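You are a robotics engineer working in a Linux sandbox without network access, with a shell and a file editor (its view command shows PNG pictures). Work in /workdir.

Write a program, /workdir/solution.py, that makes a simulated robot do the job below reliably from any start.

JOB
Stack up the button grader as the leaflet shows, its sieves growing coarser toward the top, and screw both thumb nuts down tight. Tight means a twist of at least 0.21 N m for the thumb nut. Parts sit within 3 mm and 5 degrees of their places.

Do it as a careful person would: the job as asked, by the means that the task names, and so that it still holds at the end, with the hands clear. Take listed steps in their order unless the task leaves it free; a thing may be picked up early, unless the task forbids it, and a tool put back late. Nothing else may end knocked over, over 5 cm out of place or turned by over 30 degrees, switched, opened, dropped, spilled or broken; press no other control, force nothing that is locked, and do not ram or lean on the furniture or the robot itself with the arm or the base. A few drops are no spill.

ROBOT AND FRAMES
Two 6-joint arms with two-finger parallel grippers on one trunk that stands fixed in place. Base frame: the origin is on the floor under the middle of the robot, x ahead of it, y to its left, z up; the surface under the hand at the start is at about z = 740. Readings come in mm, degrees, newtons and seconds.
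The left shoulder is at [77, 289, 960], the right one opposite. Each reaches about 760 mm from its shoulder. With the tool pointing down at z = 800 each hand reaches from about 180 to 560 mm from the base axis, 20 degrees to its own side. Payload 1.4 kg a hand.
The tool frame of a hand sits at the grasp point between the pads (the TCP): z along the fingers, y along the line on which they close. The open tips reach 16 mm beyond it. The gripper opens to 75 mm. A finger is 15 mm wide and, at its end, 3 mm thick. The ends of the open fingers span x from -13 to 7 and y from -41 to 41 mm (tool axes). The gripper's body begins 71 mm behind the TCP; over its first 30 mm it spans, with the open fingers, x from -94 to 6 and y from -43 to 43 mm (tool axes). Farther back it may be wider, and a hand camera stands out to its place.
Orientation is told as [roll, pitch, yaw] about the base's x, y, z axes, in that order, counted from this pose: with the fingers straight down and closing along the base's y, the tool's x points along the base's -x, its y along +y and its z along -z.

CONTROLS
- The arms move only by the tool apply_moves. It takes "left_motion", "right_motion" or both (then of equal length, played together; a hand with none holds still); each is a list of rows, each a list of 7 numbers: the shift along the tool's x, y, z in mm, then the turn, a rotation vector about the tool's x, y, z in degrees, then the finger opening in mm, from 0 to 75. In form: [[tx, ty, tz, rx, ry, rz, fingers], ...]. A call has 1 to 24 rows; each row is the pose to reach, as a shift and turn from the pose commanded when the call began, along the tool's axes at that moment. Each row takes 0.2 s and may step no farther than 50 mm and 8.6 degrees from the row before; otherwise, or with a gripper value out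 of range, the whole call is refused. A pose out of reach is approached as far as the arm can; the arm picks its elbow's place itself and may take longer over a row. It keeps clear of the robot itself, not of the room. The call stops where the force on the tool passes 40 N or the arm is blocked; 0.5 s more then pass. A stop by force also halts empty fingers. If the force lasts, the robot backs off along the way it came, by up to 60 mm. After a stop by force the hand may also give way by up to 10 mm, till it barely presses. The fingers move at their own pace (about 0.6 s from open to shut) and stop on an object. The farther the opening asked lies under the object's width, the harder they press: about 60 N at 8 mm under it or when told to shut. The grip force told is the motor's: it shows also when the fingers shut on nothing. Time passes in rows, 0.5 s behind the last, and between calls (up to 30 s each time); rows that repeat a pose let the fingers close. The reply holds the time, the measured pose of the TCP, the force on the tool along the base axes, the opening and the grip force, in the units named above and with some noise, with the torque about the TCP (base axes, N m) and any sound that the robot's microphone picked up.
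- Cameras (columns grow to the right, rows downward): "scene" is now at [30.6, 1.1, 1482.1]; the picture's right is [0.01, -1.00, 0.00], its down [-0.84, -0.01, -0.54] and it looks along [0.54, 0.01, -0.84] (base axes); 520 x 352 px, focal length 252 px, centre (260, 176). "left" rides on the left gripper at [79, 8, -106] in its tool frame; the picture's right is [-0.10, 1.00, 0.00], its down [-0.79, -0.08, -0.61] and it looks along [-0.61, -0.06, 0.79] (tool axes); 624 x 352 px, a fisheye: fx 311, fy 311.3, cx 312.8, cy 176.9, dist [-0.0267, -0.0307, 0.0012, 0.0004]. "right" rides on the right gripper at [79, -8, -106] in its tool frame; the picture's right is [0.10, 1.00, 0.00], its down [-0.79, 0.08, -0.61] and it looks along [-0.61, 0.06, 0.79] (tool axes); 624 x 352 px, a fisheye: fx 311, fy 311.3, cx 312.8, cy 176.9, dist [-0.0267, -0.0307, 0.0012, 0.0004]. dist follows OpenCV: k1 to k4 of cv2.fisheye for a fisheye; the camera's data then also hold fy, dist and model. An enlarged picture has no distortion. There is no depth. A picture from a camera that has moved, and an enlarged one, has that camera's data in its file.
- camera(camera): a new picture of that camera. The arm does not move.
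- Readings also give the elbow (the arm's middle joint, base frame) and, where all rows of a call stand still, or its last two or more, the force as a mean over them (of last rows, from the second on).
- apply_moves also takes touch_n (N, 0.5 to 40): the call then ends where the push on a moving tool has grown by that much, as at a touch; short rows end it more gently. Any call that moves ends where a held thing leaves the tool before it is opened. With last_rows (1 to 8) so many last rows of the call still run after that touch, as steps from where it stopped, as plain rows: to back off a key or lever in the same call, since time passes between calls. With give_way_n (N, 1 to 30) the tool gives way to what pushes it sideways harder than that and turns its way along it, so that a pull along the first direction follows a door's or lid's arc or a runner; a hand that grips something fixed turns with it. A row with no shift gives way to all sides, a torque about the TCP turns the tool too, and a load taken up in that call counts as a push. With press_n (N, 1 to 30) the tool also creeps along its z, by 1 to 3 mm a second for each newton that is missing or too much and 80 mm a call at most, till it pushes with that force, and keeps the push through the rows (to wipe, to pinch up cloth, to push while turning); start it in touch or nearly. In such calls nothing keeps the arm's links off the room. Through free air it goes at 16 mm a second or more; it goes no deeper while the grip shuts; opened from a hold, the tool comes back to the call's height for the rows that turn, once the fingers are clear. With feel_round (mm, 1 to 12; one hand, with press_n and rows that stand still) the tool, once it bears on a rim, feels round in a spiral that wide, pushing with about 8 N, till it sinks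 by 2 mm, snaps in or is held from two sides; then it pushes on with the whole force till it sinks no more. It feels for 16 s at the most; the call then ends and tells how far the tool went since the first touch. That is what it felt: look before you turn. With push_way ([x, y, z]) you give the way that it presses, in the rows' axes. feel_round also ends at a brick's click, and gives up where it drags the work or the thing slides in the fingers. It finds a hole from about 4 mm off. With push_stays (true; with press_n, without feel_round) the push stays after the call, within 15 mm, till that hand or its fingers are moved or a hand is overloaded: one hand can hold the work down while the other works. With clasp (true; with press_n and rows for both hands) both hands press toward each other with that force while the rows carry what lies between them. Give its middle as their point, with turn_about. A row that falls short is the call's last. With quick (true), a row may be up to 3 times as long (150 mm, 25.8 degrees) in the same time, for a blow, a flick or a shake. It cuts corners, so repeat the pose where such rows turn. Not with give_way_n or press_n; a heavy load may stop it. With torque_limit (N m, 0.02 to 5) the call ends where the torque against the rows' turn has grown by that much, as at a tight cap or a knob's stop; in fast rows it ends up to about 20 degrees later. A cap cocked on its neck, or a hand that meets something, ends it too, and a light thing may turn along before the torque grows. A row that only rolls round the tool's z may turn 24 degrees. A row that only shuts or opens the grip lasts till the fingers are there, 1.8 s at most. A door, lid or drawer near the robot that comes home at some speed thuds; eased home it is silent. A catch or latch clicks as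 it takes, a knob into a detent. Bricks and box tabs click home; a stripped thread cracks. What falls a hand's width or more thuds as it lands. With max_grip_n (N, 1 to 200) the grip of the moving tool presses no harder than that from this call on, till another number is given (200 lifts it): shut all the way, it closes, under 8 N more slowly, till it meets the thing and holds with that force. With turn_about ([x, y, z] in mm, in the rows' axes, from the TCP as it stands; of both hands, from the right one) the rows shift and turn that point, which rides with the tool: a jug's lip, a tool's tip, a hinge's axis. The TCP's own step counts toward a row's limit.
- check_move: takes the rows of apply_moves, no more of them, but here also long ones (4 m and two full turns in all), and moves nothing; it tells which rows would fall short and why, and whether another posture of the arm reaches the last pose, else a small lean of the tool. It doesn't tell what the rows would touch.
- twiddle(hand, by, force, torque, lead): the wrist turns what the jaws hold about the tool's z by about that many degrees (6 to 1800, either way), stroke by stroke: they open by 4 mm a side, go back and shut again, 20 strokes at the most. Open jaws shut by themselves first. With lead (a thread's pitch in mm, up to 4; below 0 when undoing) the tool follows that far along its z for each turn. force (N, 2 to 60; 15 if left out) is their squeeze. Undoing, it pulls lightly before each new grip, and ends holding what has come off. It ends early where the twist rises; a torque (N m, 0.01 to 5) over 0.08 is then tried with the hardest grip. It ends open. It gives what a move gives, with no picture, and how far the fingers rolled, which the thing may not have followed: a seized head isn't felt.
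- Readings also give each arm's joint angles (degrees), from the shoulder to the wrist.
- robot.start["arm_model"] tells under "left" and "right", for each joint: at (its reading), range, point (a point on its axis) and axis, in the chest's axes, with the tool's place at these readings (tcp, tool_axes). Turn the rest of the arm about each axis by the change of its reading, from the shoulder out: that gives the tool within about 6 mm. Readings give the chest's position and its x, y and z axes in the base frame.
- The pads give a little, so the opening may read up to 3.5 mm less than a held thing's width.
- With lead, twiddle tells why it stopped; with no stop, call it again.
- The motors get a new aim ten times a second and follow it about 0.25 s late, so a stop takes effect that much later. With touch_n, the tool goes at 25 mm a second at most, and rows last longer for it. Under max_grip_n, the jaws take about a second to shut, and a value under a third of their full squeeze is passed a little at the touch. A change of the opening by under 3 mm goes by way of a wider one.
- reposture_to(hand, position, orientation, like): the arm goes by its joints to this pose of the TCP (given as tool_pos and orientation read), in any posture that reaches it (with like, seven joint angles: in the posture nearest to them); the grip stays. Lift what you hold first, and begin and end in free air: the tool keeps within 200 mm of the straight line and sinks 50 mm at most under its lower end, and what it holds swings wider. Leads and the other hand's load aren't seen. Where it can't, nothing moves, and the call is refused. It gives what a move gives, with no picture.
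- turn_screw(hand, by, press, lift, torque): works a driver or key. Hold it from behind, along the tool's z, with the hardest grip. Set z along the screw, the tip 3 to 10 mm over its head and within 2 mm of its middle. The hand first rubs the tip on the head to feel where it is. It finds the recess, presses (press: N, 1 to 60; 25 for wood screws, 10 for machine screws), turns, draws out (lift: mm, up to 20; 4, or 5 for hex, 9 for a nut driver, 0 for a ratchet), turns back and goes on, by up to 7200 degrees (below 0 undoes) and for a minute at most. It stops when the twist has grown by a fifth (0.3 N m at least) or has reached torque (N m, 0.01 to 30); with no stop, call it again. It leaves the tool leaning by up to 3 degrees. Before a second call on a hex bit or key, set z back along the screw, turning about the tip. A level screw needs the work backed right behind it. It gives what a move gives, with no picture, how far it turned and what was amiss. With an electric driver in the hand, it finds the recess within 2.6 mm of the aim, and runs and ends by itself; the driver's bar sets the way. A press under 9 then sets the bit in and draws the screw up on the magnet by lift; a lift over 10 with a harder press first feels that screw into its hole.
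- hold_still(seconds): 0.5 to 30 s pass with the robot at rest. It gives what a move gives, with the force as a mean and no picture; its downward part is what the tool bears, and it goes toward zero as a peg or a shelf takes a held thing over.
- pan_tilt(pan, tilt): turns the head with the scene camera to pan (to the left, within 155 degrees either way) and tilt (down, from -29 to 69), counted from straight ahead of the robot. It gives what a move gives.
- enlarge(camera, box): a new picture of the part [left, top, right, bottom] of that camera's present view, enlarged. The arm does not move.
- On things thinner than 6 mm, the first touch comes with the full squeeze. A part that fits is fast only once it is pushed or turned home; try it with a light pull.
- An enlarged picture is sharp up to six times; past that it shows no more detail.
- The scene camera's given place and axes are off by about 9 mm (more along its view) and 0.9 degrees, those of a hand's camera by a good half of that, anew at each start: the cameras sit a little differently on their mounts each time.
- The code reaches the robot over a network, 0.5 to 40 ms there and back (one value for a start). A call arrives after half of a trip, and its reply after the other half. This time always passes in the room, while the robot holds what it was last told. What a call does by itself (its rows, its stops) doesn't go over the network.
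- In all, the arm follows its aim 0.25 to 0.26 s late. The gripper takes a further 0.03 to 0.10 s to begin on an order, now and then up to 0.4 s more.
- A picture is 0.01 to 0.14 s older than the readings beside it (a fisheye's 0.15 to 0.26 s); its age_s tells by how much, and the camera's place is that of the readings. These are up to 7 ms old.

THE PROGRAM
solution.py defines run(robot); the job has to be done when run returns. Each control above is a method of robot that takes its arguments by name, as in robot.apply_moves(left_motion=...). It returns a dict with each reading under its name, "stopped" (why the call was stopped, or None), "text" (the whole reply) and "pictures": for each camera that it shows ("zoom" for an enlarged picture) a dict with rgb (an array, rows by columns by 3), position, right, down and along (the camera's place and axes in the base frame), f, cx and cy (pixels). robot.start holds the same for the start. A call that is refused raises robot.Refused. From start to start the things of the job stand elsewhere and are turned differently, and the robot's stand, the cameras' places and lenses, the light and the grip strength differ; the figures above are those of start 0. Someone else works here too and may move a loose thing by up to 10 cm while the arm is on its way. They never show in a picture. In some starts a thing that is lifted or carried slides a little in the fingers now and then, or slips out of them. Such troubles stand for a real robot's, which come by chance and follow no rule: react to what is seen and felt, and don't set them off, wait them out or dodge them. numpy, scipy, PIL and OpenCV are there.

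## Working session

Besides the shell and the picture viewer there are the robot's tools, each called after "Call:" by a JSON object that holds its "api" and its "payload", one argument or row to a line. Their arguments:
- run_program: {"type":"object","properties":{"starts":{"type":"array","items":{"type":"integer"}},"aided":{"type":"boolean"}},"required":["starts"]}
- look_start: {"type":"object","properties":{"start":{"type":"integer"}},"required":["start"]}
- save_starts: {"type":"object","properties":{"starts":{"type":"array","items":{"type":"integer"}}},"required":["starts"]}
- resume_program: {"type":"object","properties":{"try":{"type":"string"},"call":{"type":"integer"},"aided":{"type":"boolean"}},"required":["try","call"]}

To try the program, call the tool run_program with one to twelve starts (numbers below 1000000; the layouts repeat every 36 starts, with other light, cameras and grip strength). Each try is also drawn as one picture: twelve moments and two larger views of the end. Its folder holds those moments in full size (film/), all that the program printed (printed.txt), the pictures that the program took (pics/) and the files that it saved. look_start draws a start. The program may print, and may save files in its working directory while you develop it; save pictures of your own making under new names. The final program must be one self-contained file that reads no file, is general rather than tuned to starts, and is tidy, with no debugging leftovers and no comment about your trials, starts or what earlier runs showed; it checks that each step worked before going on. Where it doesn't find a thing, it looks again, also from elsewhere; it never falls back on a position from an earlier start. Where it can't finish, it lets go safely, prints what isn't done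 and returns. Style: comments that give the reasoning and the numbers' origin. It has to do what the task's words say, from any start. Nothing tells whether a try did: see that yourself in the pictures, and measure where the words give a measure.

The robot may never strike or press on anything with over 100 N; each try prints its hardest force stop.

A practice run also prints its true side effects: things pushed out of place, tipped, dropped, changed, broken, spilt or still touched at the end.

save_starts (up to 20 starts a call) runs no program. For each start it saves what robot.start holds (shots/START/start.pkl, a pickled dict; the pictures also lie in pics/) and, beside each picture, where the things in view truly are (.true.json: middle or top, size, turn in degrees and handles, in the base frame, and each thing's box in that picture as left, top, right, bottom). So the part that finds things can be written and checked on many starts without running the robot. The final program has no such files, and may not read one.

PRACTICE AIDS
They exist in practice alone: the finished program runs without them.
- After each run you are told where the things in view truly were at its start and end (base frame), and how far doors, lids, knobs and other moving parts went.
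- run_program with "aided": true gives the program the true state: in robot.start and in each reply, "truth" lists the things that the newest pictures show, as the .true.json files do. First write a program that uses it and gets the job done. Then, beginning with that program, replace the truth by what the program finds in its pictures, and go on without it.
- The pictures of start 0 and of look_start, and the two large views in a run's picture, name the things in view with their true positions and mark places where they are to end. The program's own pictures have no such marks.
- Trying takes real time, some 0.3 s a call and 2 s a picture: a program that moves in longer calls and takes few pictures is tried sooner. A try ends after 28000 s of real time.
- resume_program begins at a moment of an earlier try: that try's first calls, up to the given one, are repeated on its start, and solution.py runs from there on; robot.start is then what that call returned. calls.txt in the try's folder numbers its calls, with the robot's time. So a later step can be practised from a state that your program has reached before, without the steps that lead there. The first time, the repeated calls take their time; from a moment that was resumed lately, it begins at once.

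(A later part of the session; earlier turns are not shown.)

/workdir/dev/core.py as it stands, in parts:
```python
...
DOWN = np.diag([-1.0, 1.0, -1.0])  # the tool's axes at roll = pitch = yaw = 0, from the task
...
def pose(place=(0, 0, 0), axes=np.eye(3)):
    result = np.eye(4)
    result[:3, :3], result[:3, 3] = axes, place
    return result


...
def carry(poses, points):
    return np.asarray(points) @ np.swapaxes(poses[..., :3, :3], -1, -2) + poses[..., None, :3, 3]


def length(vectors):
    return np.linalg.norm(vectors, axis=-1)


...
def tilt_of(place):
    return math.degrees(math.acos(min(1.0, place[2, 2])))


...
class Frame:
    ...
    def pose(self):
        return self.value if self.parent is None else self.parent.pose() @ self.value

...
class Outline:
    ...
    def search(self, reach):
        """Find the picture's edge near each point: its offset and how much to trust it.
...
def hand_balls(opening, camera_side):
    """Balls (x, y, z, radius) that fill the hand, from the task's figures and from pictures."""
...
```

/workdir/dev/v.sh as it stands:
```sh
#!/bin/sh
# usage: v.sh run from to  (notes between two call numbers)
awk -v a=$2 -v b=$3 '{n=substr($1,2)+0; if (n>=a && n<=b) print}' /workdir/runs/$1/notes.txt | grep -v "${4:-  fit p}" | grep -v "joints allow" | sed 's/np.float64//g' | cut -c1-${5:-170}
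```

```bash
cd /workdir; dev/v.sh 023_start7 500 508 XXX 400; export OMP_NUM_THREADS=1 OPENBLAS_NUM_THREADS=1; cd dev; cat > bodyfit.py <<'E'
import pickle, re, numpy as np
from core import *
np.set_printoptions(precision=1, suppress=True, linewidth=200)
d=pickle.load(open('../runs/024_start7/body.pkl','rb'))
G=np.array([g for g,_,_ in d]); hit=np.array(['body' in t for _,_,t in d])
short=np.array([float(re.search(r'short by ([\d.]+) mm',t).group(1)) if 'body' in t else 0 for _,_,t in d])
for g,h,s,(_,q,t) in zip(G,hit,short,d):
    pass
b=hand_balls(40,-1)
C=carry(G,b[:,:3])
w=carry(G,[[-44,0,-168]])[:,0]
o=np.argsort(w[:,0])
for i in o:
    if hit[i] and w[i,0]>215: 
        hd=math.degrees(math.atan2(-G[i,0,1],G[i,1,1])); print(G[i,:3,3], 'hd',round(hd),'p',round(tilt_of(G[i]@pose(axes=DOWN))),'w',w[i],'short',short[i], d[i][1], d[i][2][28:45])
E
python3 bodyfit.py
```

```text
[500 792s] CHECKPOINT 500
[500 792s] PICK thumb nut 1.09 right 41 ((32.0), 60, 0)
[503 800s]   TEXT right hand out of reach, approached as far as the arm can: row 1 (row 1: the arm would meet the robot's body; short by 10.0 mm and 1.0 degrees)
[504 801s] TROUBLE the right arm stopped: out of reach
[504 801s] CHECKPOINT 504
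[505 802s]   TEXT right hand out of reach, approached as far as the arm can: row 1 (row 1: the arm would meet the robot's body; short by 11.0 mm and 2.0 degrees)
[506 802s] TROUBLE the right arm stopped: out of reach
[506 802s] CHECKPOINT 506
[506 802s] PICK thumb nut 1.09 right 41 ((32.0), 60, 0)
[507 804s]   TEXT right hand out of reach, approached as far as the arm can: row 1 (row 1: the arm would meet the robot's body; short by 6.0 mm and 1.0 degrees)
[508 804s] TROUBLE the right arm stopped: out of reach
[508 804s] CHECKPOINT 508
[508 804s] PICK thumb nut 1.09 right 41 ((32.0), 60, 0)
[ 255.3 -109.7  800. ] hd -3 p 28 w [ 215.3 -107.4  969. ] short 10.0 [ 51.    7.2 143.3  12.2 112.4  50.8]  row 4 (row 4: th
[ 253.7 -218.7  760. ] hd -20 p 28 w [ 215.9 -205.3  929. ] short 50.0 [ 31.1   5.6 161.4  -5.7 111.3  47.1]  row 4 (row 4: th
[318.1  47.1 800. ] hd 5 p 50 w [218.   38.8 941.7] short 61.0 [ 64.8  32.  117.3   0.  131.6  48.1]  row 4 (row 4: th
[ 285.7 -188.   745. ] hd -30 p 41 w [ 219.2 -149.2  900.7] short 93.0 [ 43.2  20.6 152.5  -7.  129.   68.5]  row 4 (row 4: th
[253.1 -32.5 745. ] hd 35 p 28 w [220.4 -55.6 914. ] short 64.0 [ 56.7  25.8 138.2 -10.3  99.9  19.2]  row 4 (row 4: th
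[267.1  52.8 760. ] hd 40 p 35 w [221.1  13.8 922.9] short 64.0 [ 62.8  32.  124.3  -9.3 102.7  18.7]  row 4 (row 4: th
[ 260.9 -174.7  745. ] hd 9 p 28 w [ 221.5 -181.3  914. ] short 64.0 [ 36.2  13.9 159.9 -19.2 102.2  24.1]  row 4 (row 4: th
[315.2 131.5 745. ] hd -21 p 50 w [221.6 167.9 886.7] short 12.0 [ 70.8  68.5  58.   56.  140.   93.2]  row 3, 4 (row 3:
[291.  149.7 745. ] hd -27 p 41 w [222.2 184.3 900.7] short 93.0 [ 71.4  74.4  42.8  69.8 130.5 100.6]  row 4 (row 4: th
[238.6 194.4 745. ] hd 1 p 20 w [222.5 194.  917.9] short 46.0 [ 71.7  69.4  48.9  54.7 108.8  69.2]  row 4 (row 4: th
[304.7 -77.7 745. ] hd -25 p 46 w [222.9 -39.5 893.4] short 4.0 [ 57.8  33.5 128.7  10.4 135.5  79.6]  row 3, 4 (row 3:
[235.7  33.7 760. ] hd -42 p 20 w [223.7  44.5 932.9] short 32.0 [ 64.5  40.4 101.7  43.9 109.1 107.7]  row 4 (row 4: th
[ 257.9 -369.5  800. ] hd -32 p 28 w [ 223.9 -348.5  969. ] short 12.0 [-16.5 -11.6 162.7   1.8  97.1  13.5]  row 3, 4 (row 3:
[ 301.1 -201.4  745. ] hd -7 p 41 w [ 224.7 -192.1  900.7] short 94.0 [ 33.   19.7 163.2 -36.6 114.9  32.3]  row 4 (row 4: th
[240.6  22.3 745. ] hd -20 p 20 w [225.5  28.  917.9] short 47.0 [ 63.1  38.5 109.7  29.5 109.9  83.2]  row 4 (row 4: th
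[263.4 103.1 745. ] hd 23 p 28 w [226.6  87.3 914. ] short 64.0 [ 66.7  44.7 100.2  13.9 108.9  40. ]  row 4 (row 4: th
[281.2 178.8 760. ] hd 26 p 35 w [227.  152.5 922.9] short 66.0 [ 69.7  53.7  80.8  18.7 113.4  38.2]  row 4 (row 4: th
[315.1  42.2 745. ] hd -13 p 46 w [227.2  63.1 893.4] short 7.0 [ 65.1  45.6 103.8  19.  134.8  73.7]  row 3, 4 (row 3:
[ 259.7 -133.9  745. ] hd 37 p 28 w [ 227.7 -158.   914. ] short 64.0 [ 40.3  16.5 156.2 -20.7  91.6   2.9]  row 4 (row 4: th
[ 285.6 -276.5  745. ] hd -42 p 41 w [ 228.1 -225.2  900.7] short 89.0 [ 23.7  16.7 162.5 -19.  126.6  58.8]  row 4 (row 4: th
[ 256.4 -193.   760. ] hd -46 p 28 w [ 228.8 -164.   929. ] short 47.0 [ 38.6  13.6 148.8  15.  117.9  84.4]  row 4 (row 4: th
[240.9  83.9 745. ] hd 47 p 20 w [229.8  72.2 917.9] short 47.0 [ 65.5  42.4 103.3  15.2  96.3  17.7]  row 4 (row 4: th
[ 320.3 -175.1  745. ] hd 2 p 46 w [ 230.1 -178.7  893.4] short 101.0 [ 35.3  25.4 162.  -48.3 113.1  24.3]  row 4 (row 4: th
[267.6 -81.9 745. ] hd -21 p 28 w [230.2 -67.6 914. ] short 64.0 [ 53.6  26.7 133.5  11.8 116.9  72.8]  row 4 (row 4: th
[264.6 -32.7 745. ] hd -34 p 28 w [231.3 -10.6 914. ] short 64.0 [ 59.3  35.1 117.4  29.  118.   93.1]  row 4 (row 4: th
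[ 237.  -120.5  745. ] hd 114 p 10 w [ 231.3 -107.6  918.1] short 61.0 [ 48.4  22.1 139.9  13.8  80.9 -65. ]  row 4 (row 4: th
[ 247.5 -414.2  745. ] hd -12 p 20 w [ 231.7 -410.9  917.9] short 47.0 [-32.8  13.  157.   -8.8  83.  -19.8]  row 4 (row 4: th
[ 274.5 -303.8  800. ] hd -21 p 28 w [ 237.2 -289.4  969. ] short 10.0 [  3.3  -9.6 161.    2.8 101.2  21.9]  row 4 (row 4: th
[310.7  63.9 800. ] hd -19 p 41 w [237.8  88.7 955.7] short 35.0 [ 65.3  43.4  89.8  41.7 130.7  82.2]  row 4 (row 4: th
[294.6 -62.3 800. ] hd -22 p 35 w [238.6 -39.9 962.9] short 22.0 [ 55.4  21.9 124.4  24.9 124.   74.5]  row 4 (row 4: th
[290.1  -9.1 800. ] hd -34 p 35 w [240.2  24.6 962.9] short 20.0 [ 60.8  34.1 104.3  45.  124.9  96. ]  row 4 (row 4: th
[317.5 121.6 745. ] hd 2 p 41 w [240.5 118.4 900.7] short 91.0 [ 66.5  52.4  88.6  18.2 126.2  57.3]  row 4 (row 4: th
[ 254.1 -172.2  760. ] hd 40 p 20 w [ 241.8 -182.6  932.9] short 31.0 [ 32.9  10.2 153.8  -3.9  87.5  -6.9]  row 4 (row 4: th
[237.1 103.8 760. ] hd -32 p 10 w [249.1  96.2 933.1] short 11.0 [64.5 49.8 83.8 47.7 99.9 96.9]  row 4 (row 4: th
[266.2 152.3 745. ] hd 17 p 20 w [250.8 147.7 917.9] short 47.0 [ 66.9  58.   72.   36.9 105.2  48.4]  row 4 (row 4: th
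[ 289.1 -250.9  760. ] hd 17 p 28 w [ 250.8 -262.6  929. ] short 48.0 [ 11.1   7.6 161.4 -16.8  87.3  -5.1]  row 4 (row 4: th
[ 281.  -119.2  745. ] hd -42 p 28 w [251.4 -92.3 914. ] short 54.0 [ 47.2  27.1 132.5  20.2 118.   89.4]  row 4 (row 4: th
[ 263.8 -180.3  745. ] hd -47 p 20 w [ 252.9 -168.5  917.9] short 38.0 [ 34.2  18.9 145.5  12.5 109.8  80.6]  row 4 (row 4: th
[306.6  52.6 760. ] hd -29 p 35 w [253.7  81.5 922.9] short 54.0 [ 63.   48.8  88.3  44.1 125.   92. ]  row 4 (row 4: th
[248.1  83.5 760. ] hd 41 p 10 w [258.8  92.9 933.1] short 5.0 [63.2 47.5 88.3 34.9 93.7 21.6]  row 4 (row 4: th
[301.  -80.1 745. ] hd 5 p 28 w [261.1 -83.8 914. ] short 59.0 [ 47.   26.4 136.   -4.1 108.2  38.1]  row 4 (row 4: th
[ 247.9 -182.3  745. ] hd -16 p 10 w [ 261.5 -186.3  918.1] short 27.0 [ 29.4  18.  147.1   7.9  97.2  45.3]  row 4 (row 4: th
[277.8 119.5 760. ] hd 6 p 20 w [261.8 117.7 932.9] short 31.0 [ 64.2  51.9  80.1  37.1 106.8  56.1]  row 4 (row 4: th
[250.5  54.6 760. ] hd -30 p 10 w [262.7  47.5 933.1] short 13.0 [ 59.7  42.6  97.4  40.1 100.   90.1]  row 4 (row 4: th
[ 298.8 -167.   760. ] hd -28 p 28 w [ 263.4 -148.2  929. ] short 38.0 [ 36.6  17.8 143.1   6.3 115.1  61.7]  row 4 (row 4: th
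[280.9  86.  760. ] hd -24 p 20 w [266.2  92.6 932.9] short 26.0 [ 62.2  50.   83.3  45.3 110.   86. ]  row 4 (row 4: th
[280.2 -88.4 745. ] hd -32 p 20 w [266.6 -79.8 917.9] short 38.0 [ 46.7  28.5 128.5  19.  109.6  78.3]  row 4 (row 4: th
[307.7 171.8 745. ] hd -6 p 28 w [267.9 176.3 914. ] short 56.0 [ 66.3  68.8  51.1  51.2 116.6  70.7]  row 4 (row 4: th
[ 255.1 -169.   760. ] hd -21 p 10 w [ 268.3 -174.1  933.1] short 13.0 [ 31.1  16.2 143.3  14.3  97.9  52.1]  row 4 (row 4: th
[ 263.  -266.8  745. ] hd -27 p 10 w [ 275.6 -273.3  918.1] short 25.0 [  7.   15.8 150.9   5.   95.6  33.7]  row 4 (row 4: th
[245.3 -73.7 745. ] hd -6 p 0 w [289.1 -78.1 913. ] short 9.0 [ 44.1  32.5 122.8  24.7  90.   49.8]  row 4 (row 4: th
[ 249.6 -225.8  745. ] hd -17 p 0 w [ 291.7 -238.5  913. ] short 8.0 [ 14.9  21.5 143.1  15.4  90.   31.6]  row 4 (row 4: th
[251.3 146.6 745. ] hd -23 p 0 w [291.8 129.5 913. ] short 6.0 [61.6 62.8 63.3 54.  90.  84.4]  row 4 (row 4: th
```

View /workdir/start0/pics/000_scene.png

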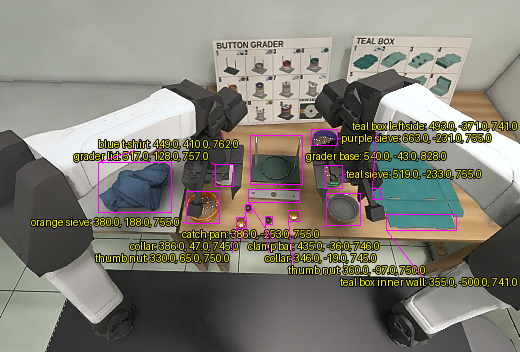

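```bash
cd /workdir; export OMP_NUM_THREADS=1 OPENBLAS_NUM_THREADS=1; cd dev; cat > bodyfit.py <<'E'
import pickle, re, numpy as np
from core import *
np.set_printoptions(precision=1, suppress=True, linewidth=200)
d=pickle.load(open('../runs/024_start7/body.pkl','rb'))
G=np.array([g for g,_,_ in d]); hit=np.array(['body' in t for _,_,t in d])
b=hand_balls(40,-1)
C=carry(G,b[:,:3])
res=[]
for X in range(130,230,3):
  for Z in range(820,870,3):
    over=np.stack([C[...,0]-X,C[...,2]-Z],-1)
    g=(length(over.clip(0))+over.max(-1).clip(None,0)-b[:,3]).min(1)
    res.append((((g<0)!=hit).sum(),X,Z))
res.sort(); print(res[:8])
_,X,Z=res[0]
over=np.stack([C[...,0]-X,C[...,2]-Z],-1)
gg=(length(over.clip(0))+over.max(-1).clip(None,0)-b[:,3]); g=gg.min(1)
for i in np.argsort(g):
    if (g[i]<0)!=hit[i]: print(hit[i], round(g[i],1), gg[i].argmin(), G[i,:3,3], C[i,gg[i].argmin()], d[i][2][28:100])
E
python3 bodyfit.py; python3 - <<'E'
import pickle,glob
for f in sorted(glob.glob('/workdir/shots/*/start.pkl'))[:20]:
    s=pickle.load(open(f,'rb')); print(f.split('/')[-2], s['chest position'], s['arm_model']['left']['point'][0], s['chest axes'][0])
E
```

```text
[(np.int64(8), 160, 844), (np.int64(9), 160, 841), (np.int64(9), 160, 847), (np.int64(9), 163, 841), (np.int64(9), 163, 844), (np.int64(10), 160, 850), (np.int64(10), 160, 853), (np.int64(11), 160, 856)]
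False -35.6 37 [238.  152.6 800. ] [103.9 194.8 830.4]  row 3, 4 (row 3: joint 4 at its end (1 is at the shoulder); short by 9.
False -35.6 37 [ 268.6 -398.6  800. ] [ 139.5 -454.3  830.4] 
False -14.9 37 [ 259.5 -361.2  760. ] [ 167.1 -471.1  768. ] 
True 1.1 37 [306.6  52.6 760. ] [183.1 111.  804.9]  row 4 (row 4: the arm would meet the robot's body; short by 54.0 mm and
True 10.4 24 [ 237.  -120.5  745. ] [187.4 -74.8 843.2]  row 4 (row 4: the arm would meet the robot's body; short by 61.0 mm and
True 28.9 37 [ 255.6 -241.2  850. ] [ 132.  -299.5  894.9]  row 4 (row 4: the arm would meet the robot's body; short by 100.0 mm an
True 28.9 37 [ 237.2 -357.   850. ] [ 122.6 -282.6  894.9]  row 3, 4 (row 3: the arm would meet the robot's body; short by 7.0 mm a
True 45.2 37 [ 236.1 -306.6  850. ] [ 109.4 -276.8  911.2]  row 4 (row 4: the arm would meet the robot's body; short by 99.0 mm and
0 [0.0, 0.0, 960.0] [60.0, 300.0, -40.9] [1.0, -0.0002, 0.0]
1 [0.1, 0.2, 959.8] [60.0, 300.0, -40.9] [1.0, -0.0002, 0.0]
10 [-0.1, 0.0, 960.0] [60.0, 300.0, -40.9] [1.0, -0.0002, 0.0]
11 [0.0, 0.1, 960.1] [60.0, 300.0, -40.9] [1.0, -0.0002, 0.0]
12 [-0.0, -0.0, 960.0] [60.0, 300.0, -40.9] [1.0, 0.0, 0.0]
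13 [0.0, 0.2, 959.9] [60.0, 300.0, -40.9] [1.0, -0.0002, 0.0]
14 [0.1, -0.1, 959.8] [60.0, 300.0, -40.9] [1.0, 0.0, 0.0]
15 [-0.0, 0.0, 960.0] [60.0, 300.0, -40.9] [1.0, -0.0002, 0.0]
16 [0.0, -0.1, 960.0] [60.0, 300.0, -40.9] [1.0, -0.0002, 0.0]
17 [0.1, 0.1, 960.1] [60.0, 300.0, -40.9] [1.0, -0.0002, 0.0]
18 [0.2, -0.0, 960.0] [60.0, 300.0, -40.9] [1.0, 0.0, 0.0]
19 [0.0, 0.0, 960.1] [60.0, 300.0, -40.9] [1.0, 0.0, 0.0]
2 [0.1, 0.0, 960.0] [60.0, 300.0, -40.9] [1.0, -0.0002, 0.0]
3 [0.0, 0.1, 960.0] [60.0, 300.0, -40.9] [1.0, 0.0, 0.0]
4 [0.1, -0.1, 959.9] [60.0, 300.0, -40.9] [1.0, 0.0, 0.0]
5 [-0.2, -0.1, 960.1] [60.0, 300.0, -40.9] [1.0, -0.0002, 0.0]
6 [-0.1, 0.1, 959.9] [60.0, 300.0, -40.9] [1.0, -0.0002, 0.0]
7 [0.0, 0.0, 960.1] [60.0, 300.0, -40.9] [1.0, -0.0002, 0.0]
8 [0.0, 0.1, 960.0] [60.0, 300.0, -40.9] [1.0, -0.0002, 0.0]
9 [0.1, 0.1, 960.0] [60.0, 300.0, -40.9] [1.0, -0.0002, 0.0]
```

```bash
cd /workdir/dev; cat efit2.py; cat drives.py; cat land.py
```

```text
from efit import *
from scipy.optimize import minimize
PP=[P for run in ('023_start1','023_start2','023_start7') for P in periods(run)]
for P in PP:
    c0=np.array([230,470*(1 if P[0]['arm']=='left' else -1),990])
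    for d in P:
        d['sl'],d['r'],d['A']=rowsof(d,c0);d['Ji']=np.linalg.inv(d['J']);d['tr']=np.linalg.norm(d['m1']-d['m0'])
        T=np.eye(6);T[:3,3:]=np.radians(S.skew(d['cp'][:3,3]-c0));d['T']=T
def filt(th,bound=True,out=None):
    sp,sr,e0p,e0r,qp,qr,fd,tau=np.exp(th[:8]);s=np.exp(th[8:14]);F0=th[14:20];mid=th[20:26];lv=th[26]
    nll=0
    for P in PP:
        x=np.r_[np.zeros(6),F0];PF=np.diag((fd*F0)**2);C=np.zeros((12,12));C[:6,:6]=np.diag([e0p**2]*3+[e0r**2]*3);C[6:,6:]=PF
        for d in P:
            C[:6,:6]+=d['T']@np.diag([qp**2]*3+[qr**2]*3)@d['T'].T
            k=np.exp(-d['tr']/tau);x[6:]=F0+k*(x[6:]-F0);C[6:]*=k;C[:,6:]*=k;C[6:,6:]+=(1-k*k)*PF
            if not d['free']: continue
            R=d['Ji']@np.diag([sp**2]*3+[sr**2]*3)@d['Ji'].T+np.diag(s**2)
            r=d['r']-mid;r=r-d['way']*np.array([0,lv*(abs(d['lev'][1])-4),0,0,0,0])
            Hm=np.c_[d['A'],np.diag(d['way'])];v=r-Hm@x;sl=d['sl']
            if sl.any():
                Sg=Hm[sl]@C@Hm[sl].T+R[np.ix_(sl,sl)];q=v[sl]@np.linalg.solve(Sg,v[sl]);n=sl.sum()
                nll+=0.5*np.linalg.slogdet(Sg)[1]+(6+n)/2*np.log1p(q/6)
                if out is not None: out.append((d,v*sl))
            use=sl|((v*d['way']>0)&bound)
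            if use.any():
                Sg=Hm[use]@C@Hm[use].T+R[np.ix_(use,use)];K=C@Hm[use].T@np.linalg.inv(Sg);x=x+K@v[use];C=C-K@Sg@K.T;C=(C+C.T)/2
    return nll
th=np.r_[np.log([.4,.05,.6,.25,.05,.01,.15,100]),np.log([.05,.15,.15,.2,.12,.12]),[.23,.92,.52,.58,.44,.3],np.zeros(6),0.05]
print(filt(th),filt(th,False))
sc=np.r_[np.ones(14),np.full(12,.05),.02];th0=th.copy();r=minimize(lambda u:filt(th0+u*sc),0*th,method='L-BFGS-B',bounds=[(-2.5,2.5)]*27,options=dict(maxiter=18,eps=1e-3));r.x=th0+r.x*sc;th=r.x
print(r.fun,filt(th,False),np.exp(th[:8]).round(3),np.exp(th[8:14]),th[14:20],th[20:26],th[26]);pickle.dump(th,open('th.pkl','wb'))
o=[];filt(th,out=o)
for fn in('sink/land','go/set_in','go/pick','travel/come'):
    g=[(d,v) for d,v in o if d['fn']==fn]
    new=np.array([d['J']@v for d,v in g]);old=np.array([d['J']@((d['a1']-d['want'])*d['sl']) for d,v in g])
    print(fn,len(g),'new',np.sqrt((new**2).mean(0)),'old',np.sqrt((old**2).mean(0)))
# dump all drives of a run. usage: drives.py module run
import sys,pickle,os,importlib,numpy as np
S=importlib.import_module(sys.argv[1]);d='/workdir/runs/'+sys.argv[2]
src=open('snap.py').read();exec(src[src.index('class Done'):src.index('S.H.dir=')])
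S.H.dir='/workdir/pics/replay'+sys.argv[2];os.makedirs(S.H.dir,exist_ok=True);S.Eyes.absorb=S._absorb;S.CHECKPOINT=lambda j:0
F=Fake(d);out=[];since={'left':0,'right':0};rows={'left':0,'right':0}
_c=S.Arm.call
def call(self,control,**k):
    if control=='reposture_to': since[self.name]=0;rows[self.name]=0
    elif control=='apply_moves': since[self.name]+=1;rows[self.name]+=len(k[self.name+'_motion'])
    return _c(self,control,**k)
S.Arm.call=call
_d=S.Arm.drive
def drive(self,path,**k):
    a0=self.links.angles();m0=self.links.motors;want=self.angles_for(path[-1:])[0];lead=self.lead.copy();_d(self,path,**k)
    cmd=self.chain.solve(self.command[None],self.links.motors)[0]
    out.append(dict(n=S.H.n,arm=self.name,rows=len(path),a0=a0,m0=m0,want=want,a1=self.links.angles(),m1=self.links.motors,cmd=cmd,way=self.way.copy(),free=k.get('free',True),give=self.give(want,(0,0,0),0),since=since[self.name],nrows=rows[self.name],lead=lead,lev=self.links.levers(self.links.motors),J=self.chain.forward(want)[1],cp=self.command.copy(),fn=sys._getframe(1).f_code.co_name+'/'+sys._getframe(2).f_code.co_name,force=self.reply[self.name+'_wrist_force'],moment=self.reply[self.name+'_moment']))
S.Arm.drive=drive
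try: S.run(F)
except Done: pass
pickle.dump(out,open('/workdir/snaps/dr_'+sys.argv[2]+'.pkl','wb'));print(len(out))
# joint-space residuals of landings. usage: land.py module run from to
import sys,pickle,os,importlib,numpy as np
S=importlib.import_module(sys.argv[1]);d='/workdir/runs/'+sys.argv[2];a,b=map(int,sys.argv[3:5])
src=open('snap.py').read();exec(src[src.index('class Done'):src.index('S.H.dir=')])
S.H.dir='/workdir/pics/replay';S.Eyes.absorb=S._absorb;S.CHECKPOINT=lambda j:0
ck=max((int(f[3:-4]) for f in os.listdir(d) if f.startswith('ck_') and int(f[3:-4])<=a))
import zlib
F=Fake(d);F.i=ck;R=S.Spy(F);j=S.DECODE(pickle.loads(zlib.decompress(open(f'{d}/ck_{ck}.bin','rb').read())),R)
_d=S.Arm.drive
def drive(self,path,**k):
    a0=self.links.angles();want=self.angles_for(path[-1:])[0];_d(self,path,**k)
    if a<=S.H.n<=b:
        cmd=self.chain.solve(self.command[None],self.links.motors)[0]
        print(S.H.n,len(path),'mv',(want-a0).round(1),'way',''.join('+' if w>0 else '-' for w in self.way),'res',(self.links.angles()-want).round(2),'lead',(cmd-self.links.motors).round(2),S.gap(path[-1],self.pose())[:3].round(1))
    if S.H.n>b: print(self.lead.T.round(2),self.links.play().round(2),self.links.motors.round());raise Done()
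S.Arm.drive=drive
try: j.do()
except Done: pass
```

```bash
cd /workdir; for r in 023_start1 023_start2; do dev/v.sh $r 0 99999 XXX 220 | grep -n -B7 -A3 "TWIST\|short by" | grep -v "fit p" | cut -c1-150 | tail -60; done
```

```text
906-[1043 1610s]   turn 24.0 0.1 gra(532,-98,828 y140 t0) col(480,-55,902 y103 t0) col(583,-141,902 y64 t0) thu(481,-55,918 y-120 t0) thu(584,-141,918
907-[1044 1611s]   turn 16.0 0.13 gra(532,-98,828 y140 t0) col(480,-55,902 y103 t0) col(583,-141,902 y64 t0) thu(481,-55,918 y-128 t0) thu(584,-141,91
908-[1045 1612s]   turn 8.0 0.13 gra(532,-98,828 y140 t0) col(480,-55,902 y103 t0) col(583,-141,902 y64 t0) thu(481,-55,918 y-136 t0) thu(584,-141,918
909-[1046 1613s]   turn 0.0 0.05 gra(532,-98,828 y140 t0) col(480,-55,902 y103 t0) col(583,-141,902 y64 t0) thu(481,-55,918 y-144 t0) thu(584,-141,918
910-[1047 1614s]   turn -8.0 0.17 gra(532,-98,828 y140 t0) col(480,-55,902 y103 t0) col(583,-141,902 y64 t0) thu(481,-55,918 y-152 t0) thu(584,-141,91
911-[1048 1614s]   turn -16.0 0.11 gra(532,-98,828 y140 t0) col(480,-55,902 y102 t0) col(583,-141,902 y64 t0) thu(481,-55,918 y-160 t0) thu(584,-141,9
912-[1049 1616s]   turn -24.0 0.13 gra(532,-98,828 y140 t0) col(480,-55,902 y102 t0) col(583,-141,902 y64 t0) thu(481,-55,918 y-168 t0) thu(584,-141,9
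913:[1050 1616s] TWIST 0.04 idle 0.1 0.34
914-[1052 1620s] SWEEP 1.14 ('right', 41, ((16.0), 30, 0)) [-32.  64.]
--
924-[1066 1639s]   turn 16.0 0.1 gra(532,-98,828 y140 t0) col(480,-55,902 y102 t0) col(583,-141,902 y64 t0) thu(481,-55,918 y-168 t0) thu(584,-141,918
925-[1067 1640s]   turn 8.0 0.13 gra(532,-98,828 y140 t0) col(480,-55,902 y102 t0) col(583,-141,902 y64 t0) thu(481,-55,918 y-168 t0) thu(583,-141,918
926-[1068 1641s]   turn 0.0 0.09 gra(532,-98,828 y140 t0) col(480,-55,902 y102 t0) col(583,-141,902 y64 t0) thu(481,-55,918 y-168 t0) thu(584,-141,918
927-[1069 1642s]   turn -8.0 0.2 gra(532,-98,828 y140 t0) col(480,-55,902 y102 t0) col(583,-141,902 y64 t0) thu(481,-55,918 y-168 t0) thu(583,-141,918
928-[1070 1643s]   turn -16.0 0.18 gra(532,-98,828 y140 t0) col(480,-55,902 y102 t0) col(583,-141,902 y64 t0) thu(481,-55,918 y-168 t0) thu(583,-141,9
929-[1071 1644s]   turn -24.0 0.24 gra(532,-98,828 y140 t0) col(480,-55,902 y102 t0) col(583,-141,902 y64 t0) thu(481,-55,918 y-168 t0) thu(584,-141,9
930-[1072 1645s]   turn -32.0 0.22 gra(532,-98,828 y140 t0) col(480,-55,902 y102 t0) col(583,-141,902 y64 t0) thu(481,-55,918 y-168 t0) thu(583,-141,9
931:[1073 1646s] TWIST 0.11 idle 0.1 0.13
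932-[1075 1649s] SWEEP 0.79 ('right', 28, ((32.0), 30, 0)) [-32.  96.]
--
946-[1092 1673s]   turn 24.0 0.26 gra(532,-98,828 y140 t0) col(480,-55,902 y102 t0) col(583,-141,902 y64 t0) thu(481,-55,918 y124 t0) thu(584,-141,918
947-[1093 1674s]   turn 16.0 0.25 gra(532,-98,828 y140 t0) col(480,-55,902 y102 t0) col(583,-141,902 y64 t0) thu(481,-55,918 y116 t0) thu(583,-141,918
948-[1094 1675s]   turn 8.0 0.28 gra(532,-98,828 y140 t0) col(480,-55,902 y102 t0) col(583,-141,902 y64 t0) thu(481,-55,918 y108 t0) thu(583,-141,918 
949-[1095 1676s]   turn 0.0 0.45 gra(532,-98,828 y140 t0) col(480,-55,902 y102 t0) col(583,-141,902 y64 t0) thu(481,-55,918 y101 t0) thu(583,-141,918 
950-[1096 1677s]   turn -8.0 0.37 gra(532,-98,828 y140 t0) col(480,-55,902 y102 t0) col(583,-141,902 y64 t0) thu(481,-55,918 y93 t0) thu(583,-141,918 
951-[1097 1678s]   turn -16.0 0.31 gra(532,-98,828 y140 t0) col(480,-55,902 y102 t0) col(583,-141,902 y64 t0) thu(481,-55,918 y88 t0) thu(583,-141,918
952-[1098 1678s]   turn -24.0 0.32 gra(532,-98,828 y140 t0) col(480,-55,902 y102 t0) col(583,-141,902 y64 t0) thu(481,-55,918 y80 t0) thu(583,-141,918
953:[1099 1679s] TWIST 0.23 idle 0.1 0.1
954-[1101 1684s] SWEEP 1.14 ('right', 41, ((16.0), 30, 0)) [-32.  64.]
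--
959-[1110 1697s]   turn 56.0 0.28 gra(532,-98,828 y140 t0) col(480,-55,902 y102 t0) col(583,-141,902 y64 t0) thu(481,-55,918 y80 t0) thu(583,-141,918 
960-[1111 1698s]   turn 48.0 0.29 gra(532,-98,828 y140 t0) col(480,-55,902 y102 t0) col(583,-141,902 y64 t0) thu(481,-55,918 y80 t0) thu(583,-141,918 
961-[1112 1699s]   turn 40.0 0.34 gra(532,-98,828 y140 t0) col(480,-55,902 y102 t0) col(583,-141,902 y64 t0) thu(481,-55,918 y80 t0) thu(583,-141,918 
962-[1113 1700s]   turn 32.0 0.32 gra(532,-98,828 y140 t0) col(480,-55,902 y102 t0) col(583,-141,902 y64 t0) thu(481,-55,918 y80 t0) thu(583,-141,918 
963-[1114 1701s]   turn 24.0 0.47 gra(532,-98,828 y140 t0) col(480,-55,902 y102 t0) col(583,-141,902 y64 t0) thu(481,-55,918 y80 t0) thu(583,-141,918 
964-[1115 1702s]   turn 16.0 0.37 gra(532,-98,828 y140 t0) col(480,-55,902 y102 t0) col(583,-141,902 y64 t0) thu(481,-55,918 y80 t0) thu(583,-141,918 
965-[1116 1703s]   turn 8.0 0.47 gra(532,-98,828 y140 t0) col(480,-55,902 y102 t0) col(583,-141,902 y64 t0) thu(481,-55,918 y80 t0) thu(583,-141,918 y
966:[1117 1704s] TWIST 0.34 idle 0.1 0.02
967-[1119 1707s] SWEEP 0.79 ('right', 28, ((32.0), 30, 0)) [-32.  96.]
--
972-[1125 1717s] watch ['lid', 'clam', 'coll', 'thum'] -0.1 0.7
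973-[1125 1717s]   err base(6.2,22.6,-0.4) thum(5.7,21.9,-0.5)
974-[1128 1723s]   turn 88.0 0.33 gra(532,-98,828 y140 t0) col(480,-55,902 y102 t0) col(583,-141,902 y64 t0) thu(481,-55,918 y76 t0) thu(584,-141,918 
975-[1129 1724s]   turn 80.0 0.41 gra(532,-98,828 y140 t0) col(480,-55,902 y102 t0) col(583,-141,902 y64 t0) thu(481,-55,918 y69 t0) thu(584,-141,918 
976-[1130 1724s]   turn 72.0 0.52 gra(532,-98,828 y140 t0) col(480,-55,902 y102 t0) col(583,-141,902 y64 t0) thu(481,-55,917 y61 t0) thu(584,-141,918 
977-[1131 1725s]   turn 64.0 0.52 gra(532,-98,828 y140 t0) col(480,-55,902 y102 t0) col(583,-141,902 y64 t0) thu(481,-55,917 y54 t0) thu(584,-141,918 
978:[1132 1726s] TWIST 0.38 idle 0.1 0.59
979-[1137 1740s] cpu 135.46 pictures 234
737-[836 1397s]   turn -80.0 0.12 gra(510,24,828 y-104 t0) col(525,89,903 y167 t0) col(494,-41,902 y-52 t0) thu(494,-41,918 y63 t0) thu(525,89,918 y-2
738:[837 1398s] TWIST -0.0 idle 0.1 0.02
739-[839 1402s] SWEEP 0.85 ('right', 35, ((32.0), 30, 0)) [-32.  96.]
--
746-[852 1431s]   turn 88.0 0.21 gra(510,24,828 y-104 t0) col(525,89,903 y167 t0) col(494,-41,902 y-52 t0) thu(494,-41,917 y56 t0) thu(525,89,918 y-27
747-[853 1432s]   turn 80.0 0.35 gra(510,24,828 y-104 t0) col(525,89,903 y167 t0) col(495,-41,902 y-52 t0) thu(494,-41,917 y49 t0) thu(525,89,918 y-27
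748-[854 1433s]   turn 72.0 0.38 gra(510,24,828 y-104 t0) col(525,89,903 y167 t0) col(495,-41,902 y-52 t0) thu(494,-41,917 y41 t0) thu(525,89,918 y-27
749-[855 1434s]   turn 64.0 0.27 gra(510,24,828 y-104 t0) col(525,89,903 y167 t0) col(495,-41,902 y-52 t0) thu(494,-41,917 y33 t0) thu(525,89,918 y-27
750-[856 1435s]   turn 56.0 0.42 gra(510,24,828 y-104 t0) col(525,89,903 y167 t0) col(495,-41,902 y-52 t0) thu(494,-41,917 y25 t0) thu(525,89,918 y-27
751-[857 1436s]   turn 48.0 0.5 gra(510,24,828 y-104 t0) col(525,89,903 y167 t0) col(495,-41,902 y-52 t0) thu(494,-41,917 y18 t0) thu(525,89,918 y-27 
752-[858 1437s]   turn 40.0 0.38 gra(510,24,828 y-104 t0) col(525,89,903 y167 t0) col(495,-41,902 y-52 t0) thu(494,-41,917 y10 t0) thu(525,89,918 y-27
753:[859 1438s] TWIST 0.33 idle 0.1 0.05
754-[861 1440s] SWEEP 0.85 ('left', 35, ((-24.0), 30, 0)) [-88.  40.]
--
767-[882 1477s]   turn -32.0 0.23 gra(510,24,828 y-104 t0) col(525,89,903 y167 t0) col(494,-41,902 y-52 t0) thu(494,-41,917 y11 t0) thu(525,89,918 y-9
768-[883 1478s]   turn -40.0 0.23 gra(510,24,828 y-104 t0) col(525,89,903 y167 t0) col(494,-41,902 y-52 t0) thu(494,-41,917 y11 t0) thu(525,89,918 y-1
769-[884 1479s]   turn -48.0 0.2 gra(510,24,828 y-104 t0) col(525,89,903 y167 t0) col(494,-41,902 y-52 t0) thu(494,-41,917 y11 t0) thu(525,89,918 y-11
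770-[885 1480s]   turn -56.0 0.21 gra(510,24,828 y-104 t0) col(525,89,902 y167 t0) col(494,-41,902 y-52 t0) thu(494,-41,917 y11 t0) thu(525,89,918 y-1
771-[886 1481s]   turn -64.0 0.21 gra(510,24,828 y-104 t0) col(525,89,902 y167 t0) col(494,-41,902 y-52 t0) thu(494,-41,917 y11 t0) thu(525,89,918 y-1
772-[887 1482s]   turn -72.0 0.11 gra(510,24,828 y-104 t0) col(525,89,902 y167 t0) col(494,-41,902 y-52 t0) thu(494,-41,917 y11 t0) thu(525,89,918 y-1
773-[888 1482s]   turn -80.0 0.25 gra(510,24,828 y-104 t0) col(525,89,902 y167 t0) col(494,-41,902 y-52 t0) thu(494,-41,917 y11 t0) thu(525,89,918 y-1
774:[889 1483s] TWIST 0.09 idle 0.1 -0.32
775-[891 1487s] SWEEP 0.85 ('left', 35, ((-24.0), 30, 0)) [-88.  40.]
--
780-[900 1500s]   turn 32.0 0.17 gra(510,24,828 y-104 t0) col(525,89,902 y167 t0) col(494,-41,902 y-52 t0) thu(494,-41,917 y11 t0) thu(525,89,918 y-15
781-[901 1500s]   turn 24.0 0.21 gra(510,24,828 y-104 t0) col(525,89,902 y167 t0) col(494,-41,902 y-52 t0) thu(494,-41,917 y11 t0) thu(525,89,918 y-16
782-[902 1501s]   turn 16.0 0.38 gra(510,24,828 y-104 t0) col(525,89,902 y167 t0) col(494,-41,902 y-52 t0) thu(494,-41,917 y11 t0) thu(525,89,918 y-16
783-[903 1502s]   turn 8.0 0.28 gra(510,24,828 y-104 t0) col(525,89,902 y167 t0) col(494,-41,902 y-52 t0) thu(494,-41,917 y11 t0) thu(525,89,918 y-176
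784-[904 1503s]   turn 0.0 0.31 gra(510,24,828 y-104 t0) col(525,89,902 y167 t0) col(494,-41,902 y-52 t0) thu(494,-41,917 y11 t0) thu(525,89,918 y176 
785-[905 1504s]   turn -8.0 0.34 gra(510,24,828 y-104 t0) col(525,89,902 y167 t0) col(494,-41,902 y-52 t0) thu(494,-41,917 y11 t0) thu(525,89,918 y169
786-[906 1505s]   turn -16.0 0.79 gra(510,24,828 y-104 t0) col(525,89,902 y167 t0) col(494,-41,902 y-52 t0) thu(494,-41,917 y11 t0) thu(525,89,918 y16
787:[907 1507s]   TEXT left hand out of reach, approached as far as the arm can: row 1 (row 1: the arm can't take that pose from this posture; short b
788-[908 1508s] TROUBLE the left arm stopped: out of reach
789-[908 1508s] CHECKPOINT 908
790-[909 1510s] SWEEP 0.85 ('left', 35, ((-24.0), 30, 0)) [-88.  40.]
793-[915 1517s] watch ['lid', 'clam', 'coll', 'thum'] -0.31 -0.23
794-[915 1517s]   err base(-2.1,-15.3,-0.3) thum(-1.2,-15.0,-0.1)
795-[918 1522s]   turn 32.0 0.38 gra(510,24,828 y-104 t0) col(525,89,902 y167 t0) col(494,-41,902 y-52 t0) thu(494,-41,917 y11 t0) thu(525,89,918 y163
796-[919 1523s]   turn 24.0 0.6 gra(510,24,828 y-104 t0) col(525,89,902 y167 t0) col(494,-41,902 y-52 t0) thu(494,-41,917 y11 t0) thu(525,89,918 y163 
797-[920 1524s]   turn 16.0 0.67 gra(510,24,828 y-104 t0) col(525,89,902 y167 t0) col(494,-41,902 y-52 t0) thu(494,-41,917 y11 t0) thu(525,89,918 y163
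798:[921 1526s]   TEXT left hand out of reach, approached as far as the arm can: row 1 (row 1: the arm can't take that pose from this posture; short b
799-[922 1526s] TROUBLE the left arm stopped: out of reach
800-[922 1526s] CHECKPOINT 922
801-[923 1530s] SWEEP 0.85 ('left', 35, ((-24.0), 30, 0)) [-88.  40.]
804-[929 1537s] watch ['lid', 'clam', 'coll', 'thum'] -0.29 -0.2
805-[929 1537s]   err base(-2.0,-15.4,-0.3) thum(-1.2,-15.0,-0.1)
806-[932 1542s]   turn 32.0 0.4 gra(510,24,828 y-104 t0) col(525,89,902 y167 t0) col(494,-41,902 y-52 t0) thu(494,-41,917 y11 t0) thu(525,89,918 y163 
807-[933 1543s]   turn 24.0 0.67 gra(510,24,828 y-104 t0) col(525,89,902 y167 t0) col(494,-41,902 y-52 t0) thu(494,-41,917 y11 t0) thu(525,89,918 y163
808-[934 1544s]   turn 16.0 0.89 gra(510,24,828 y-104 t0) col(525,89,902 y167 t0) col(494,-41,902 y-52 t0) thu(494,-41,917 y11 t0) thu(525,89,918 y163
809:[935 1546s]   TEXT left hand out of reach, approached as far as the arm can: row 1 (row 1: the arm can't take that pose from this posture; short b
810-[936 1547s] TROUBLE the left arm stopped: out of reach
811-[936 1547s] CHECKPOINT 936
812-[937 1550s] SWEEP 0.85 ('left', 35, ((-24.0), 30, 0)) [-88.  40.]
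815-[943 1557s] watch ['lid', 'clam', 'coll', 'thum'] -0.26 -0.18
816-[943 1557s]   err base(-2.0,-15.4,-0.3) thum(-1.3,-15.0,-0.1)
817-[946 1562s]   turn 32.0 0.21 gra(510,24,828 y-104 t0) col(525,89,902 y167 t0) col(494,-41,902 y-52 t0) thu(494,-41,917 y11 t0) thu(525,89,918 y163
818-[947 1564s]   turn 24.0 0.56 gra(510,24,828 y-104 t0) col(525,89,902 y167 t0) col(494,-41,902 y-52 t0) thu(494,-41,917 y11 t0) thu(525,89,918 y163
819-[948 1564s]   turn 16.0 0.71 gra(510,24,828 y-104 t0) col(525,89,902 y167 t0) col(494,-41,902 y-52 t0) thu(494,-41,917 y11 t0) thu(525,89,918 y163
820:[949 1565s] TWIST 0.39 idle 0.1 -0.27
821-[954 1578s] cpu 134.5 pictures 178
```

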